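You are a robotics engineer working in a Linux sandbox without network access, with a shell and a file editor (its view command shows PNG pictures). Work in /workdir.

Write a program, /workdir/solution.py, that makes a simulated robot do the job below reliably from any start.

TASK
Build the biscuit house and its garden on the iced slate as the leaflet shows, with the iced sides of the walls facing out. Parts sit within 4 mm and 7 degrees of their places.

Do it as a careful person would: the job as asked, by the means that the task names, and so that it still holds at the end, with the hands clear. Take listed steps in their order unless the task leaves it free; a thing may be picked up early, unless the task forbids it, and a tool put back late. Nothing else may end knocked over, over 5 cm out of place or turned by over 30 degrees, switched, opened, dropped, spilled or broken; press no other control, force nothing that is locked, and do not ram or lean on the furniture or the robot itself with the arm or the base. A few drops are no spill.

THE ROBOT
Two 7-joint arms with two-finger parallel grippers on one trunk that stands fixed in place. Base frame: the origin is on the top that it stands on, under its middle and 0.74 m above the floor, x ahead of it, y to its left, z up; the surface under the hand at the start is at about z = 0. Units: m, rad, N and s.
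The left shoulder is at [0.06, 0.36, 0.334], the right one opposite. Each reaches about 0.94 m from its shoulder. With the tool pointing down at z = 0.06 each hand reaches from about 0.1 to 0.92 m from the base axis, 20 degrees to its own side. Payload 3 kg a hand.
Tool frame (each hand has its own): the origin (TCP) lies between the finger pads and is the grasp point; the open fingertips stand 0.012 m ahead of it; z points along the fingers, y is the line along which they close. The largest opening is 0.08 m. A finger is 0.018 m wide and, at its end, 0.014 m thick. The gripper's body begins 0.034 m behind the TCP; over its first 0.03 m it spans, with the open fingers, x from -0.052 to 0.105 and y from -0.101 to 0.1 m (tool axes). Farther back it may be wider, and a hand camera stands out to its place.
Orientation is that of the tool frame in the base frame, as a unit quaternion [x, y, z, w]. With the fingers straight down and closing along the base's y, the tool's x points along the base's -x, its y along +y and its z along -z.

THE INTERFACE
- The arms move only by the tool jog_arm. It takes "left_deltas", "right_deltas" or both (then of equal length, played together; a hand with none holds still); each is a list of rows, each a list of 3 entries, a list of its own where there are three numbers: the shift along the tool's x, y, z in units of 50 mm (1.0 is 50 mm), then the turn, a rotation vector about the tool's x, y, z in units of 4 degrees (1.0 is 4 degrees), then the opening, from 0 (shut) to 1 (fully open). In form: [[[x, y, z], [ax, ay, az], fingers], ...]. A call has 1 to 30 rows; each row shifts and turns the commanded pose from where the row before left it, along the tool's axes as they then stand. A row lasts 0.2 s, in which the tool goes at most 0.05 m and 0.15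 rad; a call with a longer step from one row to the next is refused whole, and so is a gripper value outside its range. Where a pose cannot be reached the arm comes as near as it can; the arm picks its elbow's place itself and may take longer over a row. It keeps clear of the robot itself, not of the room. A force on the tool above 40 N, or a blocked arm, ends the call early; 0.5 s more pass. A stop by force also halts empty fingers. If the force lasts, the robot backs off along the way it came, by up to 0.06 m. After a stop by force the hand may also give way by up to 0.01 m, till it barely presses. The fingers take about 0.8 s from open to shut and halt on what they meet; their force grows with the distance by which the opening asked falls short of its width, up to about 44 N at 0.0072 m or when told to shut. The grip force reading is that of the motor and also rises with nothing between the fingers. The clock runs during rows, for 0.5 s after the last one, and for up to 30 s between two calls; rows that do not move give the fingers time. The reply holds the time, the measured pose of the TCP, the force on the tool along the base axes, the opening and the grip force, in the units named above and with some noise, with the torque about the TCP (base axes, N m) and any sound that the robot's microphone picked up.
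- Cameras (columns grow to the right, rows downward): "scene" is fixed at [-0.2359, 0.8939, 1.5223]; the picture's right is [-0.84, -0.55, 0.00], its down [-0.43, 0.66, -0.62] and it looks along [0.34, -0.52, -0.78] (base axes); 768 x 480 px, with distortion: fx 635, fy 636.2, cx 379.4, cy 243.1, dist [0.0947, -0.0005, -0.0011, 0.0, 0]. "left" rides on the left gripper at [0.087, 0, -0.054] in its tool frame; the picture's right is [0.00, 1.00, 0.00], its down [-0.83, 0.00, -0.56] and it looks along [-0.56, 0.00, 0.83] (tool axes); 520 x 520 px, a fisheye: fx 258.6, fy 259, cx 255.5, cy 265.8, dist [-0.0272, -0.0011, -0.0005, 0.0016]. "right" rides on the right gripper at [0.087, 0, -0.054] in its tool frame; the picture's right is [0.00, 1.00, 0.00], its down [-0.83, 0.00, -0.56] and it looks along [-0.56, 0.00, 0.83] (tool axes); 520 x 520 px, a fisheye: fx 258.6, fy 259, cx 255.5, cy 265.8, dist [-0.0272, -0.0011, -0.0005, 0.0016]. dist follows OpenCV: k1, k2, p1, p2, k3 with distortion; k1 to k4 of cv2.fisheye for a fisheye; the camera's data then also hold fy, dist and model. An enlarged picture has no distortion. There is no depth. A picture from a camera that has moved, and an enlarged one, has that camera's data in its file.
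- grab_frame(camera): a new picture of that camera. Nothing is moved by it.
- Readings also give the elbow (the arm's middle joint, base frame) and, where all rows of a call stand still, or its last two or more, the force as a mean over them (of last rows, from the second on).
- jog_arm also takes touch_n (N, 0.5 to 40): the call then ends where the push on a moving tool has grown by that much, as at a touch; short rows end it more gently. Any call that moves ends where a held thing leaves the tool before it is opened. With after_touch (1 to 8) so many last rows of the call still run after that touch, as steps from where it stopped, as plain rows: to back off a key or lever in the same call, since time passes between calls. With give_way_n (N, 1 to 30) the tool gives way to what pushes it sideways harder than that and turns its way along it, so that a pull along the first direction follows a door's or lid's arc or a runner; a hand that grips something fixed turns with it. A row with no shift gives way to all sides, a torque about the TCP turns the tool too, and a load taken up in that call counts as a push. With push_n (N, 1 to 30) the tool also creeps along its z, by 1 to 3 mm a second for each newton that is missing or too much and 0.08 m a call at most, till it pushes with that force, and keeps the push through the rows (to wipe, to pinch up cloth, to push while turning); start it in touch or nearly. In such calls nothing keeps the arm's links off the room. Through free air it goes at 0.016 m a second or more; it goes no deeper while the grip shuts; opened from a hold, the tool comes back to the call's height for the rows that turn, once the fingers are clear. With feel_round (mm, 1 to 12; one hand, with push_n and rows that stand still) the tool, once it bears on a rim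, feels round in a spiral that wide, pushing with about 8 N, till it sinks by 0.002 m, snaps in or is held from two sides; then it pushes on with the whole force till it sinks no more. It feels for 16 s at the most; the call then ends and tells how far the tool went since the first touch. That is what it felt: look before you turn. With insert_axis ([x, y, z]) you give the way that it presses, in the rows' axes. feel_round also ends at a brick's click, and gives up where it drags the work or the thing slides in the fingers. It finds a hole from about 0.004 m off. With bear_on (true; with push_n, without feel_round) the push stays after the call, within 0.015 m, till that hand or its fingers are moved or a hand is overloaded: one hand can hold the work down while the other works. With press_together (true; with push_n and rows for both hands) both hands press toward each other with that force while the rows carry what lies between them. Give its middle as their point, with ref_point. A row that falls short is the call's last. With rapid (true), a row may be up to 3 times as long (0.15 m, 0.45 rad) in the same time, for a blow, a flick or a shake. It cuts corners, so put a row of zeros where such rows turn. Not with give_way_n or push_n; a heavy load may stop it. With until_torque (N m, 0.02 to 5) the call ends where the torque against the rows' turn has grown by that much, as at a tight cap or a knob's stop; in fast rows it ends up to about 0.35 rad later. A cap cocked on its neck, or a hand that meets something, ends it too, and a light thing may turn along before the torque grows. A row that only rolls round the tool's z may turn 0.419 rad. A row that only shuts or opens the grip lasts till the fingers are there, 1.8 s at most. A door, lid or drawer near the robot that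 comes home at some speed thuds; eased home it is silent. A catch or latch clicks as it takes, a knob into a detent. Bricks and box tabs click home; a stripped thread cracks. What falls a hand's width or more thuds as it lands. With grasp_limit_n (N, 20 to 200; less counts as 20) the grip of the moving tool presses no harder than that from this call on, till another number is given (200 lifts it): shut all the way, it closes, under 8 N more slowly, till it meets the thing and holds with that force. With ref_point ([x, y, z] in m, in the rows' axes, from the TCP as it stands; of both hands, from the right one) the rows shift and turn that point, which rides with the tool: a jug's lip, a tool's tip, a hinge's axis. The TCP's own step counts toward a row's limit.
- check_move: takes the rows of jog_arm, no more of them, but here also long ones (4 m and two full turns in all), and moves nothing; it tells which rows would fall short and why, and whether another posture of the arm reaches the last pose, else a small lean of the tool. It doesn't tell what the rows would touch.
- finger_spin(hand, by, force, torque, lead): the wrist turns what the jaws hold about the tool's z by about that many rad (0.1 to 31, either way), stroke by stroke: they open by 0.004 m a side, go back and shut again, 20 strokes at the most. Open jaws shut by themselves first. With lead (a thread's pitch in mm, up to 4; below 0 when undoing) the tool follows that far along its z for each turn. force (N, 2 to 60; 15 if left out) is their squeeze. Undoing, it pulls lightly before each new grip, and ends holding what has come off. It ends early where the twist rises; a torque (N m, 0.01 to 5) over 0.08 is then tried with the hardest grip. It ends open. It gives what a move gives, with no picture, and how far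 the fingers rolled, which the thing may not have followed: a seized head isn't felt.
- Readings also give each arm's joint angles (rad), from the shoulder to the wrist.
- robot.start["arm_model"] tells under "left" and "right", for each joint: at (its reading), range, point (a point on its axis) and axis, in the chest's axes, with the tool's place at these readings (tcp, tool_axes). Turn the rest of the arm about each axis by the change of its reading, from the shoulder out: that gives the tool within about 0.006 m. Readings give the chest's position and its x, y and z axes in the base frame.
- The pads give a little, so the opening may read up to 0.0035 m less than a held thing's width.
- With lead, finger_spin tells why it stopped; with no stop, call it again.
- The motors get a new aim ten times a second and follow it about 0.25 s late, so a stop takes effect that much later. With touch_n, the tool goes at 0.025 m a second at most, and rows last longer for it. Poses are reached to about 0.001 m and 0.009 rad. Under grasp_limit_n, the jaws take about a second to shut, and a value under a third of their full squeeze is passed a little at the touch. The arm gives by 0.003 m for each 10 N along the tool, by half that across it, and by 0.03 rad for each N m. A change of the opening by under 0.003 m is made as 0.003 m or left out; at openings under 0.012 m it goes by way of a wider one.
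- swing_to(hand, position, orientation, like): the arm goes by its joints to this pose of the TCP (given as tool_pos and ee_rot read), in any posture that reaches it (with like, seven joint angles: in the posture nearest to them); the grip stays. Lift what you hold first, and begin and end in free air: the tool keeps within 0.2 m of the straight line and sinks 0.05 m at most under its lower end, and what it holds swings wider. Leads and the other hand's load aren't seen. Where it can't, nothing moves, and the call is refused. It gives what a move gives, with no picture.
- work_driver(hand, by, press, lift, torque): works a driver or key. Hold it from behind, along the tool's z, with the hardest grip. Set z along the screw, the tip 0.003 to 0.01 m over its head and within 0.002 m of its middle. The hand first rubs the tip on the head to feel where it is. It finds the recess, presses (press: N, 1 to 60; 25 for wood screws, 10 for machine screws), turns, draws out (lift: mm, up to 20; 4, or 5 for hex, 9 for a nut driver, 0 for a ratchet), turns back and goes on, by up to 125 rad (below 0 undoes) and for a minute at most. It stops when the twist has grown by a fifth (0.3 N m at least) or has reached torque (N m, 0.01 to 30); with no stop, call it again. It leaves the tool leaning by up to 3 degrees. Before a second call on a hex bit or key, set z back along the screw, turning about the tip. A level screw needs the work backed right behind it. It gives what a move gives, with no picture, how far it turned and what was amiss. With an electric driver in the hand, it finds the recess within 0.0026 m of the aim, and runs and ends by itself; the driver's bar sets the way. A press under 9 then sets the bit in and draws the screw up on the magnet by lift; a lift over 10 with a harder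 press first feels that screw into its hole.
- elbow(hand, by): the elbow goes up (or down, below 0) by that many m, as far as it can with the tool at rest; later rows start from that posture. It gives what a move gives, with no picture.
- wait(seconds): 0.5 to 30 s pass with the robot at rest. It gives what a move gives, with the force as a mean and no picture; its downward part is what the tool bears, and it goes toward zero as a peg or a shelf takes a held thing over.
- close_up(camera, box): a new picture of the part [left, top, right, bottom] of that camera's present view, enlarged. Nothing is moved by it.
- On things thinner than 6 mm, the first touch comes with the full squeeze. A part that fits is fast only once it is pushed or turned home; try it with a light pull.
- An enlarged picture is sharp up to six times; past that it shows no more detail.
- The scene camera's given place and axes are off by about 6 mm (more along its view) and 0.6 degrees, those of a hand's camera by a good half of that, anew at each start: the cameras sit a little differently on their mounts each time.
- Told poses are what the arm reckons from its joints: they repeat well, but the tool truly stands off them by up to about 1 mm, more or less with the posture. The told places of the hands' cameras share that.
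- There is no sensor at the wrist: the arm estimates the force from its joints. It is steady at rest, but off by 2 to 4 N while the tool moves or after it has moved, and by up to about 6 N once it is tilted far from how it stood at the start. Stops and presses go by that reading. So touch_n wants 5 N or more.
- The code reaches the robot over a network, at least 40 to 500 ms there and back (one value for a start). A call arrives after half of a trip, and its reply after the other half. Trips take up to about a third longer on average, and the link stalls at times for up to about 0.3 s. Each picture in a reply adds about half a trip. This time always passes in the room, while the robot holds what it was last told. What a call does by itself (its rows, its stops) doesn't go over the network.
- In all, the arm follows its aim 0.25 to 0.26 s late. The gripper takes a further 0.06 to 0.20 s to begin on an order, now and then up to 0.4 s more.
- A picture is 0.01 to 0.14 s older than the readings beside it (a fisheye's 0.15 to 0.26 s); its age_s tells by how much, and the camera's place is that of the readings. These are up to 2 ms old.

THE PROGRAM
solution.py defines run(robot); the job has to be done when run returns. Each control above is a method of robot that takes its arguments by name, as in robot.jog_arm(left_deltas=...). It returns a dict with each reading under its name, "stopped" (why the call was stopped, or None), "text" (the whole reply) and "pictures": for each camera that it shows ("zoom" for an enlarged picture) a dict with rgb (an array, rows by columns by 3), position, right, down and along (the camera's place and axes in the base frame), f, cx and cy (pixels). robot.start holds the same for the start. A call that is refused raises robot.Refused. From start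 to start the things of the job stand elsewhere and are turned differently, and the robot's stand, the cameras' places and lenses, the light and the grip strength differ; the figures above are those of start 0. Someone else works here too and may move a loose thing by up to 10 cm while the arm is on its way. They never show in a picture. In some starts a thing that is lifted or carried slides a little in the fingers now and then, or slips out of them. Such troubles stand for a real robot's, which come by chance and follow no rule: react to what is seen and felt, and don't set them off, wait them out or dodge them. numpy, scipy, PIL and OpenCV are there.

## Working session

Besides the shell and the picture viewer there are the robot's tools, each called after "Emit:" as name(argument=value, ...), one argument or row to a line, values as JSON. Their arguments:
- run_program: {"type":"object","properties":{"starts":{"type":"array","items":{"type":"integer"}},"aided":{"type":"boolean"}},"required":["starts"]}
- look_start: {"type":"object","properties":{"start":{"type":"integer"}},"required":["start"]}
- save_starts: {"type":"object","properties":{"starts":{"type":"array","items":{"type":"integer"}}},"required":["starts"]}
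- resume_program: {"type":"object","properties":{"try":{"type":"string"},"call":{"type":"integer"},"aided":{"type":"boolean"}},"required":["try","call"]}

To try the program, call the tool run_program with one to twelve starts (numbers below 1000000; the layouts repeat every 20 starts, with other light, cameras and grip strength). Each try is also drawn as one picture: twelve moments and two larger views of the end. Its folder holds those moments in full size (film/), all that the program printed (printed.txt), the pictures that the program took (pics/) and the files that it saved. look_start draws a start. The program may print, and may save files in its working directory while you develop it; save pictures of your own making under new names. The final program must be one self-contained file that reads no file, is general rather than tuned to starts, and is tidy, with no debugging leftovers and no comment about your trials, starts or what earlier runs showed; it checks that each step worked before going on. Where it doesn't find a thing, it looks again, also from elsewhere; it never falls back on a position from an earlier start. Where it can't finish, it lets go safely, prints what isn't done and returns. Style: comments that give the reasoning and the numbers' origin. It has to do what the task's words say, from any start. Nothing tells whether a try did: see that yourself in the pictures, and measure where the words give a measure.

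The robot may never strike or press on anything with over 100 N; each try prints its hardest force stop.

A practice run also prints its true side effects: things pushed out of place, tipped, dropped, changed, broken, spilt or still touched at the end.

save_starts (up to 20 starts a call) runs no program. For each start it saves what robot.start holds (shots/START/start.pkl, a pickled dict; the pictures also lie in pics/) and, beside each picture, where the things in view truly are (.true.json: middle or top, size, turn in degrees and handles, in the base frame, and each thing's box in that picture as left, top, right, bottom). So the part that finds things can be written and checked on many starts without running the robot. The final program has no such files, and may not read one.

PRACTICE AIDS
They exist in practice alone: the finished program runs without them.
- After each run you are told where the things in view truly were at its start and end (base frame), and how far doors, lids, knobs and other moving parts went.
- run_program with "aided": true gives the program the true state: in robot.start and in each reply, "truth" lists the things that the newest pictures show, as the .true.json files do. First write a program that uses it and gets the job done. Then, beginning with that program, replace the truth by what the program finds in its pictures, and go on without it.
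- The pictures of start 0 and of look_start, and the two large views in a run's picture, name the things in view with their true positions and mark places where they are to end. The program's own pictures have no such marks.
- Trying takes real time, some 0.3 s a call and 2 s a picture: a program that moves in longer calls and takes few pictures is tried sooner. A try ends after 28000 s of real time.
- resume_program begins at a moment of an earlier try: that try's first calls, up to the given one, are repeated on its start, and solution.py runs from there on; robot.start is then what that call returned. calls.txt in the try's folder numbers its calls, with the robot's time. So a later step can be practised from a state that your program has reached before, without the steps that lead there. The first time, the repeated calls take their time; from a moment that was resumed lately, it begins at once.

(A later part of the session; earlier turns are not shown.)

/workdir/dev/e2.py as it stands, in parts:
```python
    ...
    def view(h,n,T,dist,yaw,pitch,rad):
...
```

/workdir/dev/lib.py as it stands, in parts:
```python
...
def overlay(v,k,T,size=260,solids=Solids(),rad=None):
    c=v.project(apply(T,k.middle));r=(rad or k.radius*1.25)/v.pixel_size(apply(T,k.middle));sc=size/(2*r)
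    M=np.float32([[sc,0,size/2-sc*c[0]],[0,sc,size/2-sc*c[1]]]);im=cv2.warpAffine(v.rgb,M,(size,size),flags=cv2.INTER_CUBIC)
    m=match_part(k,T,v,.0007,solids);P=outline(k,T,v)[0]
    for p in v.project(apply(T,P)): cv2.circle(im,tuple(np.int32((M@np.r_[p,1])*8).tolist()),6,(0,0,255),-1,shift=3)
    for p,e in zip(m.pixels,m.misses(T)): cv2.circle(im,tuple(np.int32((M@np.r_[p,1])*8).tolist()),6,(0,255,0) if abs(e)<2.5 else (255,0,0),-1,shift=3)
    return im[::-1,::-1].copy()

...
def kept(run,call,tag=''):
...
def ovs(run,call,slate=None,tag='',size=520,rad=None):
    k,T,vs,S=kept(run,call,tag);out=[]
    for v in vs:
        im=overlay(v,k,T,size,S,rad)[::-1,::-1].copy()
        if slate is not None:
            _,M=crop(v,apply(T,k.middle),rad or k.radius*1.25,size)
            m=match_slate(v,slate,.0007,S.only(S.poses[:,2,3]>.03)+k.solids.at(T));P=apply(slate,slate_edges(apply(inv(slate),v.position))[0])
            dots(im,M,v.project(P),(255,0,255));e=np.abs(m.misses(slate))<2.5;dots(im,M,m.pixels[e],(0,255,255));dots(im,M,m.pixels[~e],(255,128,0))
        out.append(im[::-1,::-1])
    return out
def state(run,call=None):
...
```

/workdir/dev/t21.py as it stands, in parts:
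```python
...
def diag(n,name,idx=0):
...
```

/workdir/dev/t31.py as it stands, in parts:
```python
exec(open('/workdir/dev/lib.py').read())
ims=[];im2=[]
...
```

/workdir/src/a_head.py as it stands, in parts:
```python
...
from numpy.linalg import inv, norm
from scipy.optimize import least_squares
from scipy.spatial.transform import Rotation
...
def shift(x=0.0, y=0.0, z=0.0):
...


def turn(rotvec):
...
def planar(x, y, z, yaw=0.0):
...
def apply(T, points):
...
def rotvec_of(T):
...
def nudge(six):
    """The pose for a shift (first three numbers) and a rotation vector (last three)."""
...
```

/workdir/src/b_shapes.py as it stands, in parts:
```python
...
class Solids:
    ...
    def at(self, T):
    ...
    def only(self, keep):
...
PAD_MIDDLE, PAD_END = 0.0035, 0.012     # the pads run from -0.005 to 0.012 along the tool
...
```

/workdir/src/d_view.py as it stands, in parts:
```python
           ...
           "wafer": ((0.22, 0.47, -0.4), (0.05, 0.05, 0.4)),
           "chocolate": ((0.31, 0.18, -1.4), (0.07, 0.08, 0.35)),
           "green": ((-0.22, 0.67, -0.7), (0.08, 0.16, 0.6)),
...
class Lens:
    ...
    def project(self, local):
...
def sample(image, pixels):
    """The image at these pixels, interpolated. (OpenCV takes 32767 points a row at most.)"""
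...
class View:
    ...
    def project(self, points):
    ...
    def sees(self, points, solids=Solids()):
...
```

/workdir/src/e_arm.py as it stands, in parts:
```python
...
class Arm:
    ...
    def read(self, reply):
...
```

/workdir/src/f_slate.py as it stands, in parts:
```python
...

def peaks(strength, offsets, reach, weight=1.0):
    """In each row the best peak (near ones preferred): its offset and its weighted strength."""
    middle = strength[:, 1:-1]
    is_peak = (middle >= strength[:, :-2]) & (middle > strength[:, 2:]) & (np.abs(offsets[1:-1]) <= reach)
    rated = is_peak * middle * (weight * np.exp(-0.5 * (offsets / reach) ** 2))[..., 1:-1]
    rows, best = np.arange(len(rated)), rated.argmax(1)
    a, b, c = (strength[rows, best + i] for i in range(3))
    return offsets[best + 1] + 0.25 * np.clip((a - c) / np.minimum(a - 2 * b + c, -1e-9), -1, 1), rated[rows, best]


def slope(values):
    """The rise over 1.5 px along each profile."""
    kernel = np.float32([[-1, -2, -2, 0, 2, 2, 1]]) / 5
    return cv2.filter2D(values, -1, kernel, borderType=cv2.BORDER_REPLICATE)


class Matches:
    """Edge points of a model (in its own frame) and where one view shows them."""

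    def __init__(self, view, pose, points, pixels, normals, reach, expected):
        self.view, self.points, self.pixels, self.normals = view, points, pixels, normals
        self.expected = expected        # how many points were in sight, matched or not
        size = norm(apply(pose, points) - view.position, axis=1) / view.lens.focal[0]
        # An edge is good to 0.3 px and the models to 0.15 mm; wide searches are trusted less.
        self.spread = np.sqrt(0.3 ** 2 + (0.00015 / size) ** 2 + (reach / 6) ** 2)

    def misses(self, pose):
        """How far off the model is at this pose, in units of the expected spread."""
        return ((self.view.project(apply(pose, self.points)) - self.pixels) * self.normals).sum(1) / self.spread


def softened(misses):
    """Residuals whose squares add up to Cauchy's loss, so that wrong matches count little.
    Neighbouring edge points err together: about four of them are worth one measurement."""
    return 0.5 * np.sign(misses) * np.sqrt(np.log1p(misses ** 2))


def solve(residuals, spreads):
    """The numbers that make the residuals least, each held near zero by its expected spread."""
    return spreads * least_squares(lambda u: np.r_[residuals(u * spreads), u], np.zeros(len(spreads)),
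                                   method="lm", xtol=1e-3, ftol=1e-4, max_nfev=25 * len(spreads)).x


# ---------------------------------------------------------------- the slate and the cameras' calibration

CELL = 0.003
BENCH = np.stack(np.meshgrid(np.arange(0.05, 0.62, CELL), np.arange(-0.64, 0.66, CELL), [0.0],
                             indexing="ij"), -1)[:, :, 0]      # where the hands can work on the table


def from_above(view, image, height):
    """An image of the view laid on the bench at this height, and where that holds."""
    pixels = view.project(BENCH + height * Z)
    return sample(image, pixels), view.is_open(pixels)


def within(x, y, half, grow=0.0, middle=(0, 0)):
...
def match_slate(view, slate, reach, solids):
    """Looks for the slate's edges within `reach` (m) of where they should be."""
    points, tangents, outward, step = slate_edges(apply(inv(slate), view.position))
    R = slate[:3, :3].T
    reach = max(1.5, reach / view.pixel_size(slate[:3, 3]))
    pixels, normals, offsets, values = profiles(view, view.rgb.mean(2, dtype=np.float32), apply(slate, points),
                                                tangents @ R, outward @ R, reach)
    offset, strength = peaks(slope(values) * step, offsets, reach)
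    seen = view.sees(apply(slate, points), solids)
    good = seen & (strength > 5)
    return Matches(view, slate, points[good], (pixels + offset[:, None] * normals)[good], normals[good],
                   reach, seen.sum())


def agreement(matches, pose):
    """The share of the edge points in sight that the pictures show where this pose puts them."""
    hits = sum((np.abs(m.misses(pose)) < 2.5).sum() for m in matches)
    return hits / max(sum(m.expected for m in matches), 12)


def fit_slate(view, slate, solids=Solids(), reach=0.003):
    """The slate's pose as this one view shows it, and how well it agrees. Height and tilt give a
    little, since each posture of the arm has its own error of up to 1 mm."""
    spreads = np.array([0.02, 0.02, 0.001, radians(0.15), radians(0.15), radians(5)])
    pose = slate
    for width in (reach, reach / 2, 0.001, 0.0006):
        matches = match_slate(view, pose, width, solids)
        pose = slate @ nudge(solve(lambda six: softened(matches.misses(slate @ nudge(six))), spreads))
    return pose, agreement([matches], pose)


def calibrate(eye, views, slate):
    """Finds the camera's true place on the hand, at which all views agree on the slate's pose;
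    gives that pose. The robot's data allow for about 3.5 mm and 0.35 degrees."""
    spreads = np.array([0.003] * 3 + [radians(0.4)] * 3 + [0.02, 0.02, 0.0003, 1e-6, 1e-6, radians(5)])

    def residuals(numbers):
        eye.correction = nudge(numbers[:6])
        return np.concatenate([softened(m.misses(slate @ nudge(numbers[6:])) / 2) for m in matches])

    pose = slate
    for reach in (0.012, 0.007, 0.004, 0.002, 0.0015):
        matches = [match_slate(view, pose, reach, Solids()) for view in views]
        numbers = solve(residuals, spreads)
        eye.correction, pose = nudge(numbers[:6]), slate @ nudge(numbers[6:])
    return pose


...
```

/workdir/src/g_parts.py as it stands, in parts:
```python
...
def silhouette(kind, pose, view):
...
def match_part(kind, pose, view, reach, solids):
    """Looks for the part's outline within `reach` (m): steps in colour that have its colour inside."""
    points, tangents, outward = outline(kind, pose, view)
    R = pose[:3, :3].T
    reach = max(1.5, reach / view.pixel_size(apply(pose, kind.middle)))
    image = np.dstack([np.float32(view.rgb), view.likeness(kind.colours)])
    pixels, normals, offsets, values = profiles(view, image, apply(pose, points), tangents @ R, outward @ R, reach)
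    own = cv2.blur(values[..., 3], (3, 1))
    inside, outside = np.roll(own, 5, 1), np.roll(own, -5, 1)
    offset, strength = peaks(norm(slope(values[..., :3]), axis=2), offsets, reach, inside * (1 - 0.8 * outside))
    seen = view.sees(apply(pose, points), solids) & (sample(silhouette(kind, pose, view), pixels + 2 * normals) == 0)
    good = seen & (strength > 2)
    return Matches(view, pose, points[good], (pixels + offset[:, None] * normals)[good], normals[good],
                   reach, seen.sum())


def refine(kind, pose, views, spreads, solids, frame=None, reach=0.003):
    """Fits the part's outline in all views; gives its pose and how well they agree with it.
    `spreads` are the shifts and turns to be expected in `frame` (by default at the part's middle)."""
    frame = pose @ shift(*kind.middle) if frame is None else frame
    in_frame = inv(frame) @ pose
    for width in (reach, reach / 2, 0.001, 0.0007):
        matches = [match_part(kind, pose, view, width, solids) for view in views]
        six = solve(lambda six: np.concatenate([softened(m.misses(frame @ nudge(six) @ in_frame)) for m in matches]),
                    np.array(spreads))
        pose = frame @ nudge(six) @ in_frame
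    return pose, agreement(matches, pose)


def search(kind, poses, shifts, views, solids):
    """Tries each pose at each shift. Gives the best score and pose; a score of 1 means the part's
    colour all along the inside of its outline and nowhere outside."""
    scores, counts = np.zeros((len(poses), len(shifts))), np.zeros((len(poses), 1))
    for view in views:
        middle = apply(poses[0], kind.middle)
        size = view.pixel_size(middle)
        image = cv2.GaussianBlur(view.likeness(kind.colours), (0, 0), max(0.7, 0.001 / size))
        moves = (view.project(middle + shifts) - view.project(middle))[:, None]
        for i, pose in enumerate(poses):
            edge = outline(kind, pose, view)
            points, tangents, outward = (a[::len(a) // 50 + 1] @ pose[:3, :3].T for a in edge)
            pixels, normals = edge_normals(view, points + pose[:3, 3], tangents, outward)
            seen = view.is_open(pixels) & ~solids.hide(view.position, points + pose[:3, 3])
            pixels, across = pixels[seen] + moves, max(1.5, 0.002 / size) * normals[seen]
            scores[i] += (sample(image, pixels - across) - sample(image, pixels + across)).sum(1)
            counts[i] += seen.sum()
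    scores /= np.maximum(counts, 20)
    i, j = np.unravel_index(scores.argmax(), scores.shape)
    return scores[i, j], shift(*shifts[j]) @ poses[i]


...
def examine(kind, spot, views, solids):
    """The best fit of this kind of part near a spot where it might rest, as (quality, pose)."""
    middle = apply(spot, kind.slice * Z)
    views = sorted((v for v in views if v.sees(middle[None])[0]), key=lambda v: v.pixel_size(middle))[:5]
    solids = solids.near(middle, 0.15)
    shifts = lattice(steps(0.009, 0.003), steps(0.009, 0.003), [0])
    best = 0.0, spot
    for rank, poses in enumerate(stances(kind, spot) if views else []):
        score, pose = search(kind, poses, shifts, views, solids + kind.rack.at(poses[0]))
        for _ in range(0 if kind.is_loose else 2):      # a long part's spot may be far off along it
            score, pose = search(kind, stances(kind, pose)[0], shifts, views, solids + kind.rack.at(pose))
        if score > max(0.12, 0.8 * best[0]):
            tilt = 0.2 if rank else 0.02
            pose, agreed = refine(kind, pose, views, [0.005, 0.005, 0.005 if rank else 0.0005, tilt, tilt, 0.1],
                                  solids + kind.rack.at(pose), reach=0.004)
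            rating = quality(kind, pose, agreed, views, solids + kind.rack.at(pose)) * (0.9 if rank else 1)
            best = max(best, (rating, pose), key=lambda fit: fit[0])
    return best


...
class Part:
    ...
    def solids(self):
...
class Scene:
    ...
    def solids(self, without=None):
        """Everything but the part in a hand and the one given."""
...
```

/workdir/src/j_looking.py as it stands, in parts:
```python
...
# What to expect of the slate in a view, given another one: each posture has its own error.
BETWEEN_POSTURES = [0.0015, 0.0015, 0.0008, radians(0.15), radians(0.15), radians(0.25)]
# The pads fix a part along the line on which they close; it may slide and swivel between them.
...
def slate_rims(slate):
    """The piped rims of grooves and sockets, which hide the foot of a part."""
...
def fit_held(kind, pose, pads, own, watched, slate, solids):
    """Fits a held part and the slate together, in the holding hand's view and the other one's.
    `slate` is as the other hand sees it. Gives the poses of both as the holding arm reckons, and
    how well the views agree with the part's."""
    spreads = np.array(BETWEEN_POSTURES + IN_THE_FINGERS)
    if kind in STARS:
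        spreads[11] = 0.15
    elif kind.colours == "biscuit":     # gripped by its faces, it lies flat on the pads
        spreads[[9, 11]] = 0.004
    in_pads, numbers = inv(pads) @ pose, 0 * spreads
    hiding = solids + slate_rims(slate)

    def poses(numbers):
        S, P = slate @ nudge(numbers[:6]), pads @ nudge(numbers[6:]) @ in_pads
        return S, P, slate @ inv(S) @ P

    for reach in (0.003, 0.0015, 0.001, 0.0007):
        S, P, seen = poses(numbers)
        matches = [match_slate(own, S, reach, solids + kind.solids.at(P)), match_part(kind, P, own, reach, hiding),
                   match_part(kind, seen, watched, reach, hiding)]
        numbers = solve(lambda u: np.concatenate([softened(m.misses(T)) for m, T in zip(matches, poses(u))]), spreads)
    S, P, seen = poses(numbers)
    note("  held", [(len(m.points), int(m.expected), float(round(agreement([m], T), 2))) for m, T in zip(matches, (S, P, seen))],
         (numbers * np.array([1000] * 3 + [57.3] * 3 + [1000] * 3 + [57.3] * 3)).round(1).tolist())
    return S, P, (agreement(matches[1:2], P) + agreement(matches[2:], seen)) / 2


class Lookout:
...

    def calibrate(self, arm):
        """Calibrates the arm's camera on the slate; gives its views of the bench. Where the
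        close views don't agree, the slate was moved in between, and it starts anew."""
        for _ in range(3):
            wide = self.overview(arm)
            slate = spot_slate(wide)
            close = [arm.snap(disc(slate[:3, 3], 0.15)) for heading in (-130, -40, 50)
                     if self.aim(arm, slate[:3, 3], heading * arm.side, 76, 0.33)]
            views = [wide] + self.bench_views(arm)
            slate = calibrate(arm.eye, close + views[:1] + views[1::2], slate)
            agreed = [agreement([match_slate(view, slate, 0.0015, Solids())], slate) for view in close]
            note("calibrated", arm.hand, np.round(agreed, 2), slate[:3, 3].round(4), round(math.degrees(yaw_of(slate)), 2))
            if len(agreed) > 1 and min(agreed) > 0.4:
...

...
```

View /workdir/pics/m.png

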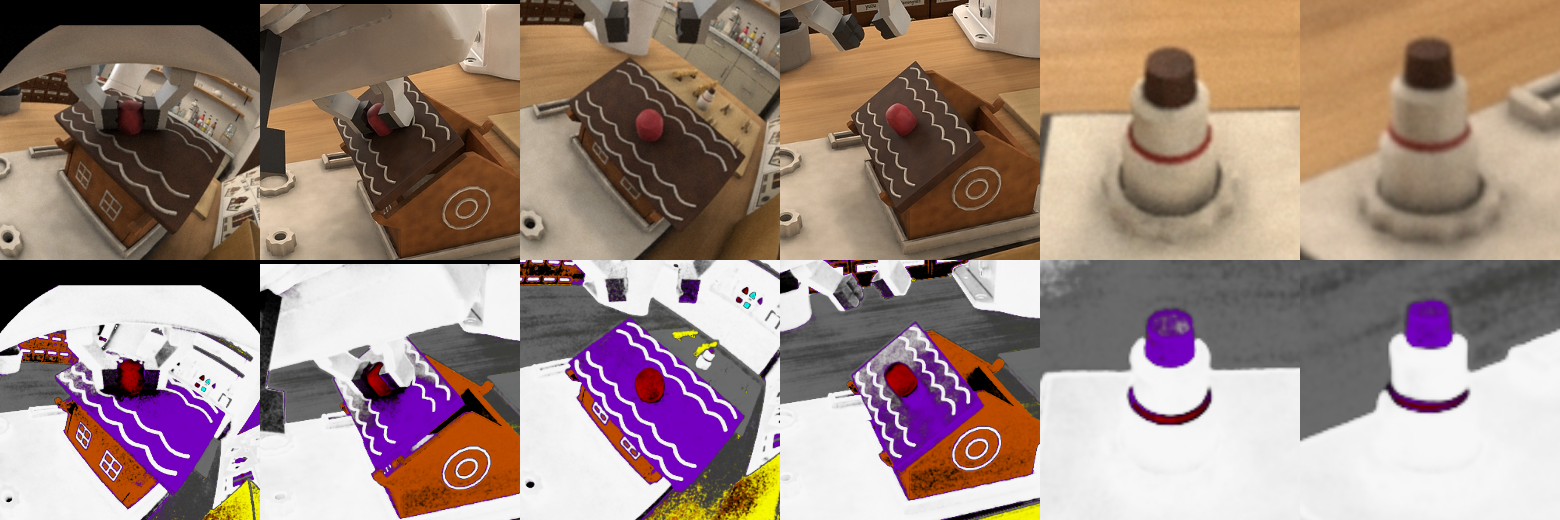

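```bash
cd /workdir; cp -r src dev/src_014; cat > dev/ed.py <<'E'
def sub(f,a,b):
    f='/workdir/src/'+f;s=open(f).read();assert s.count(a)==1,(f,a[:60],s.count(a));open(f,'w').write(s.replace(a,b))
def between(f,a,b,new):
    f='/workdir/src/'+f;s=open(f).read();i=s.index(a);j=s.index(b,i) if b else len(s);open(f,'w').write(s[:i]+new+s[j:])
E
python - <<'E'
exec(open('/workdir/dev/ed.py').read())
between('f_slate.py','def peaks(','def slope(','')
between('f_slate.py','class Matches:','def softened(','''class Matches:
    """The edge points of a model that one view has in sight, and where it shows them.

    For each point: its place in the model, its pixel and normal at the pose looked at, and the
    strength of the edge at the offsets along that normal, in units of the least that counts.
    The match is the best peak within `reach` pixels, where near ones are preferred.
    """

    def __init__(self, view, pose, points, pixels, normals, offsets, strength, reach):
        self.view, self.points, self.pixels, self.normals = view, points, pixels, normals
        self.offsets, self.strength = offsets, strength
        middle = strength[:, 1:-1]
        is_peak = (middle >= strength[:, :-2]) & (middle > strength[:, 2:]) & (np.abs(offsets[1:-1]) <= reach)
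        rated = is_peak * middle * np.exp(-0.5 * (offsets[1:-1] / reach) ** 2)
        rows, best = np.arange(len(rated)), rated.argmax(1)
        a, b, c = (strength[rows, best + i] for i in range(3))
        self.found = rated[rows, best] > 1
        self.peaks = offsets[best + 1] + 0.25 * np.clip((a - c) / np.minimum(a - 2 * b + c, -1e-9), -1, 1)
        size = norm(apply(pose, points) - view.position, axis=1) / view.lens.focal[0]
        # An edge is good to 0.3 px and the models to 0.25 mm; wide searches are trusted less.
        self.spread = np.sqrt(0.3 ** 2 + (0.00025 / size) ** 2 + (reach / 6) ** 2)

    def offsets_at(self, pose):
        return ((self.view.project(apply(pose, self.points)) - self.pixels) * self.normals).sum(1)

    def misses(self, pose):
        """How far off the model is at this pose, in units of the expected spread."""
        return ((self.offsets_at(pose) - self.peaks) / self.spread)[self.found]


def best_guess(matches, poses, spreads):
    """The numbers for which the models' `poses` lie on the most edges. Random trials that narrow
    down, unlike a descent, don't get caught on a neighbouring edge."""
    chance, guess = np.random.default_rng(0), np.zeros(len(spreads))
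    slopes = [np.array([m.offsets_at(poses(0.1 * step)[i]) - m.offsets_at(poses(0 * step)[i])
                        for step in np.diag(spreads)]) * 10 for i, m in enumerate(matches)]
    for width, blur in ((1.3, 7), (0.7, 5), (0.35, 3), (0.15, 1)):
        trials = np.r_[[guess], guess + width * chance.normal(size=(1500, len(spreads)))]
        scores = -2 * (trials ** 2).sum(1)
        for m, rates in zip(matches, slopes):
            votes = maximum_filter1d(np.maximum(m.strength, 0) / (np.abs(m.strength) + 2), blur)
            columns = np.rint(2 * (trials @ rates - m.offsets[0])).astype(int).clip(0, len(m.offsets) - 1)
            scores += votes[np.arange(len(votes)), columns].sum(1)
        guess = trials[scores.argmax()]
    return guess * spreads


''')
between('f_slate.py','    offset, strength = peaks(slope(values) * step','def calibrate(','''    seen = view.sees(apply(slate, points), solids)
    return Matches(view, slate, points[seen], pixels[seen], normals[seen], offsets,
                   (slope(values) * step)[seen] / 5, reach)


def agreement(matches, pose):
    """The share of the edge points in sight that the pictures show where this pose puts them."""
    hits = sum((np.abs(m.misses(pose)) < 2).sum() for m in matches)
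    return hits / max(sum(len(m.points) for m in matches), 12)


def fit_slate(view, slate, solids):
    """The slate's pose as this one view shows it, and how well it agrees. Height and tilt give a
    little, since each posture of the arm has its own error of up to 1 mm."""
    spreads = np.array([0.004, 0.004, 0.001, radians(0.15), radians(0.15), radians(1)])
    pose = slate @ nudge(best_guess([match_slate(view, slate, 0.01, solids)], lambda six: [slate @ nudge(six)], spreads))
    for reach in (0.0015, 0.001, 0.0008):
        matches = match_slate(view, pose, reach, solids)
        pose = slate @ nudge(solve(lambda six: softened(matches.misses(slate @ nudge(six))), spreads))
    return pose, agreement([matches], pose)


''')
between('g_parts.py','    offset, strength = peaks(norm(','def refine(','''    strength = norm(slope(values[..., :3]), axis=2) * inside * (1 - 0.8 * outside) / 2
    seen = view.sees(apply(pose, points), solids) & (sample(silhouette(kind, pose, view), pixels + 2 * normals) == 0)
    return Matches(view, pose, points[seen], pixels[seen], normals[seen], offsets, strength[seen], reach)


''')
between('g_parts.py','def refine(','def search(','''def refine(kind, pose, views, spreads, solids, frame=None):
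    """Fits the part's outline in all views; gives its pose and how well they agree with it.
    `spreads` are the shifts and turns to be expected in `frame` (by default at the part's middle)."""
    frame = pose @ shift(*kind.middle) if frame is None else frame
    in_frame, spreads = inv(frame) @ pose, np.array(spreads)
    six = best_guess([match_part(kind, pose, view, 0.007, solids) for view in views],
                     lambda six: [frame @ nudge(six) @ in_frame] * len(views), spreads)
    for reach in (0.002, 0.0013, 0.001):
        matches = [match_part(kind, frame @ nudge(six) @ in_frame, view, reach, solids) for view in views]
        six = solve(lambda six: np.concatenate([softened(m.misses(frame @ nudge(six) @ in_frame)) for m in matches]),
                    spreads, six)
    pose = frame @ nudge(six) @ in_frame
    return pose, agreement(matches, pose)


''')
between('f_slate.py','def solve(','# ---------------------------------------------------------------- the slate and','''def solve(residuals, spreads, start):
    """The numbers that make the residuals least, each held near zero by its expected spread."""
    return spreads * least_squares(lambda u: np.r_[residuals(u * spreads), u], start / spreads,
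                                   method="lm", xtol=1e-3, ftol=1e-4, max_nfev=25 * len(spreads)).x


''')
sub('f_slate.py','''    pose = slate @ nudge(best_guess([match_slate(view, slate, 0.01, solids)], lambda six: [slate @ nudge(six)], spreads))
    for reach in (0.0015, 0.001, 0.0008):
        matches = match_slate(view, pose, reach, solids)
        pose = slate @ nudge(solve(lambda six: softened(matches.misses(slate @ nudge(six))), spreads))
    return pose, agreement([matches], pose)''','''    six = best_guess([match_slate(view, slate, 0.01, solids)], lambda six: [slate @ nudge(six)], spreads)
    for reach in (0.0015, 0.001, 0.0008):
        matches = match_slate(view, slate @ nudge(six), reach, solids)
        six = solve(lambda six: softened(matches.misses(slate @ nudge(six))), spreads, six)
    return slate @ nudge(six), agreement([matches], slate @ nudge(six))''')
sub('f_slate.py','''    pose = slate
    for reach in (0.012, 0.007, 0.004, 0.002, 0.0015):''','''    pose, numbers = slate, 0 * spreads
    for reach in (0.012, 0.007, 0.004, 0.002, 0.0015):''')
sub('f_slate.py','numbers = solve(residuals, spreads)','numbers = solve(residuals, spreads, numbers)')
sub('g_parts.py','solids + kind.rack.at(pose), reach=0.004)','solids + kind.rack.at(pose))')
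sub('k_building.py',', reach=0.004)',')')
sub('a_head.py','from scipy.optimize','from scipy.ndimage import maximum_filter1d\nfrom scipy.optimize')
sub('d_view.py','"chocolate": ((0.31, 0.18, -1.4), (0.07, 0.08, 0.35))','"chocolate": ((0.28, 0.14, -1.4), (0.085, 0.095, 0.35))')
between('j_looking.py','    in_pads, numbers = inv(pads)','    note("  held"','''    in_pads, hiding = inv(pads) @ pose, solids + slate_rims(slate)

    def poses(numbers):
        S, P = slate @ nudge(numbers[:6]), pads @ nudge(numbers[6:]) @ in_pads
        return S, P, slate @ inv(S) @ P

    def match(numbers, reach):
        S, P, seen = poses(numbers)
        return [match_slate(own, S, reach, solids + kind.solids.at(P)), match_part(kind, P, own, reach, hiding),
                match_part(kind, seen, watched, reach, hiding)]

    offset = inv(slate) @ fit_slate(own, slate, solids + kind.solids.at(pose))[0]
    numbers = np.r_[offset[:3, 3], rotvec_of(offset), np.zeros(6)]
    numbers[6:] = best_guess(match(numbers, 0.007)[1:], lambda six: poses(np.r_[numbers[:6], six])[1:], spreads[6:])
    for reach in (0.002, 0.0013, 0.001):
        matches = match(numbers, reach)
        numbers = solve(lambda u: np.concatenate([softened(m.misses(T)) for m, T in zip(matches, poses(u))]),
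                        spreads, numbers)
    S, P, seen = poses(numbers)
''')
sub('j_looking.py','(len(m.points), int(m.expected), float(round(agreement([m], T), 2)))','(len(m.points), float(round(agreement([m], T), 2)))')
sub('j_looking.py','BETWEEN_POSTURES = [0.0015, 0.0015, 0.0008, radians(0.15), radians(0.15), radians(0.25)]','BETWEEN_POSTURES = [0.002, 0.002, 0.001, radians(0.15), radians(0.15), radians(0.3)]')
s=open('/workdir/dev/lib.py').read()
s=s.replace("zip(m.pixels,m.misses(T))","zip((m.pixels+m.peaks[:,None]*m.normals)[m.found],m.misses(T))").replace("match_part(k,T,v,.0007","match_part(k,T,v,.001").replace("m.pixels[e]","mp[e]").replace("m.pixels[~e]","mp[~e]").replace("e=np.abs(m.misses(slate))<2.5;","e=np.abs(m.misses(slate))<2;mp=(m.pixels+m.peaks[:,None]*m.normals)[m.found];")
open('/workdir/dev/lib.py','w').write(s)
E
cat > dev/t35.py <<'E'
exec(open('/workdir/dev/lib.py').read())
LAST=[]
def note(*w): LAST[:]=w
rng=np.random.default_rng(1)
def bench(R,c,s0=None):
    k,T,(own,w),S=kept(R,c,'gauge');S=S.only(S.poses[:,2,3]>.03)
    s0=state(R,c)['slate'] if s0 is None else s0;res=[];t=time.time();ag=[]
    for i in range(4):
        s,a=fit_slate(w,s0@planar(*rng.normal(size=2)*.0025,0,rng.normal()*.005),S+k.solids.at(T))
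        pads=own.tool@shift(z=PAD_MIDDLE);P0=pads@nudge(rng.normal(size=6)*[.002,.0007,.0015,0,.04,0])@inv(pads)@T
        Sl,P,g=fit_held(k,P0,pads,own,w,s,S);res.append(six(inv(Sl)@P@shift(*k.middle)@inv(turn(rotvec_of(inv(s0)@T)))));ag.append(g)
    res=np.array(res);print(R[4:],c,k.name[:10],round(a,2),LAST[1],np.round(min(ag),2),res.mean(0).round(1)[:3],'ptp',np.ptp(res,axis=0).round(1),round((time.time()-t)/4,1))
if __name__=='__main__' and len(sys.argv)==1:
  for c in (213,218,226,247,252,255,258,267,271,283):bench('014_start2',c)
  for c in (105,109,118):bench('014_start18',c)
  s3=planar(.344,.045,0,radians(-92))
  for c in (312,316,319,327):bench('011_start3',c,s3)
  for f in sorted(glob.glob('/workdir/runs/014_start6/k/*gauge*'))[:9]:bench('014_start6',int(f.split('/')[-1][:4]))
E
python dev/t35.py
```

```text
start2 213 wall 0.71 [(442, 0.99), (112, 0.79), (135, 0.98)] 0.88 [-15.1  24.6 217.5] ptp [0. 0. 0. 0. 0. 0.] 0.6
start2 218 wall 0.78 [(382, 0.92), (81, 0.88), (105, 0.61)] 0.74 [-13.1  24.9  59.8] ptp [0.1 0.  0.1 0.1 0.1 0. ] 0.6
start2 226 wall 0.8 [(307, 0.94), (38, 0.76), (30, 0.3)] 0.45 [ 4.3 26.1 42.3] ptp [0.1 3.4 2.9 4.  0.1 0.2] 0.6
start2 247 wall 0.7 [(476, 0.89), (121, 0.95), (90, 1.0)] 0.98 [-70.6  26.9 216. ] ptp [0.1 0.1 0.3 0.  0.  0. ] 0.6
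start2 252 wall 0.65 [(285, 0.86), (88, 0.95), (58, 0.98)] 0.96 [-69.1  27.4  59.1] ptp [0.  0.2 0.1 0.1 0.1 0. ] 0.6
start2 255 wall 0.66 [(287, 0.84), (94, 0.93), (56, 0.8)] 0.86 [-70.3  25.9  61.1] ptp [0.  0.1 0.  0.  0.  0. ] 0.5
start2 258 wall 0.66 [(286, 0.84), (86, 0.97), (58, 0.97)] 0.97 [-68.1  28.6  58.5] ptp [0.1 0.1 0.1 0.1 0.  0. ] 0.6
start2 267 wall 0.7 [(259, 0.81), (85, 0.87), (78, 0.9)] 0.87 [-84.7  26.1  51.5] ptp [0.  0.1 0.  0.1 0.  0. ] 0.5
start2 271 wall 0.6 [(283, 0.87), (89, 0.91), (48, 0.73)] 0.82 [-65.3  27.1  52.6] ptp [2.4 5.5 0.2 0.4 0.2 0.2] 0.5
start2 283 wall 0.68 [(228, 0.79), (73, 0.82), (27, 0.74)] 0.74 [-88.4  27.   40.1] ptp [0.1 0.3 0.8 1.1 0.1 0. ] 0.5
start18 105 round wind 0.75 [(519, 0.84), (105, 0.49), (165, 0.95)] 0.7 [-45.3  74.7 201.2] ptp [0.5 0.4 0.1 0.1 0.1 0.1] 0.6
start18 109 round wind 0.77 [(478, 0.68), (90, 0.44), (169, 0.87)] 0.65 [-43.3  75.3  80.3] ptp [0.1 0.1 0.1 0.  0.  0. ] 0.7
start18 118 round wind 0.76 [(461, 0.69), (97, 0.67), (111, 0.88)] 0.77 [-43.4  77.   58.4] ptp [0.1 0.1 0.1 0.1 0.1 0.1] 0.7
start3 312 roof 0.67 [(281, 0.87), (167, 0.58), (167, 0.75)] 0.66 [ -0.4  24.9 224.8] ptp [0.9 1.3 0.9 0.8 1.7 1.1] 0.6
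start3 316 roof 0.69 [(128, 0.65), (170, 0.66), (142, 0.97)] 0.81 [ -0.7  25.  100.8] ptp [0.1 0.3 0.2 0.1 0.1 0. ] 0.7
start3 319 roof 0.71 [(142, 0.54), (169, 0.69), (142, 0.74)] 0.71 [ -1.1  25.6 102.1] ptp [0.5 0.7 0.7 0.9 4.  0.8] 0.6
start3 327 roof 0.7 [(121, 0.61), (159, 0.67), (137, 0.77)] 0.7 [-9.5 25.8 87.3] ptp [0.8 0.8 1.8 1.  3.6 1.7] 0.6
start6 499 snowman 0.69 [(391, 0.94), (79, 0.81), (57, 0.75)] 0.78 [ 85.  -62.4 222.4] ptp [0.2 0.6 0.3 2.  0.4 0.1] 0.6
start6 503 snowman 0.61 [(303, 0.8), (79, 0.92), (67, 0.82)] 0.85 [ 83.6 -62.2  55.2] ptp [0.1 0.1 0.1 0.4 0.1 0.2] 0.6
start6 506 snowman 0.62 [(301, 0.8), (80, 0.91), (67, 0.91)] 0.89 [ 84.8 -62.7  56.6] ptp [0.1 0.2 0.1 0.5 0.2 0.1] 0.6
start6 515 snowman 0.63 [(286, 0.72), (53, 0.68), (37, 0.62)] 0.65 [ 85.3 -62.1  39.3] ptp [0.1 1.7 2.  5.2 0.1 0.3] 0.6
start6 541 chocolate  0.69 [(568, 0.9), (72, 0.97), (62, 0.73)] 0.85 [ 90.   29.5 216.3] ptp [0.2 0.2 0.1 0.4 0.4 0.1] 0.7
start6 545 chocolate  0.72 [(413, 0.86), (70, 0.84), (75, 0.8)] 0.82 [89.8 29.8 75.8] ptp [0.4 1.1 1.8 3.4 1.4 0.2] 0.7
start6 553 chocolate  0.73 [(332, 0.88), (42, 0.74), (50, 0.8)] 0.77 [90.6 31.2 50.4] ptp [0.3 0.8 3.6 3.4 1.6 0.4] 0.6
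start6 574 large star 0.78 [(534, 0.9), (88, 0.97), (0, 0.0)] 0.48 [ 90.5  31.3 226.3] ptp [0.  0.1 0.3 0.5 0.3 0. ] 0.6
start6 578 large star 0.78 [(510, 0.9), (88, 0.93), (58, 0.84)] 0.88 [ 89.7  29.9 105.9] ptp [0.1 0.1 0.  0.4 0.2 0.2] 0.6
```

```bash
cd /workdir; ls; ls src dev runs | head -120; wc -l src/*.py dev/hooks.py
```

```text
dev
pics
runs
shots
solution.py
src
start0
dev:
base.py
cal6.npy
e1.py
e2.py
e3.py
e4.py
e5.py
e6.py
e7.py
e8.py
ed.py
hooks.py
kin.py
lg.py
lib.py
mk.sh
mont.py
o1
o2
skip.py
sol011.py
src_014
t1.py
t10.py
t11.py
t12.py
t13.py
t14.py
t15.py
t16.py
t17.py
t2.py
t20.py
t21.py
t22.py
t23.py
t24.py
t25.py
t3.py
t30.py
t31.py
t32.py
t33.py
t34.py
t35.py
t4.py
t5.py
t6.py
vis.py

runs:
002_start1
003_start0
004_start0
005_start0
006_start0
007_start0
008_start0
009_start0
009_start11
010_start13
010_start19
010_start34
010_start57
010_start62
010_start83
011_start3
012_start3
013_start3
014_start10
014_start16
014_start18
014_start2
014_start4
014_start6

src:
a_head.py
b_shapes.py
c_kin.py
d_view.py
e_arm.py
f_slate.py
g_parts.py
h_paths.py
i_grasps.py
j_looking.py
k_building.py
    94 src/a_head.py
   305 src/b_shapes.py
    99 src/c_kin.py
   142 src/d_view.py
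   129 src/e_arm.py
   208 src/f_slate.py
   312 src/g_parts.py
   156 src/h_paths.py
   102 src/i_grasps.py
   225 src/j_looking.py
   217 src/k_building.py
    55 dev/hooks.py
  2044 total
```

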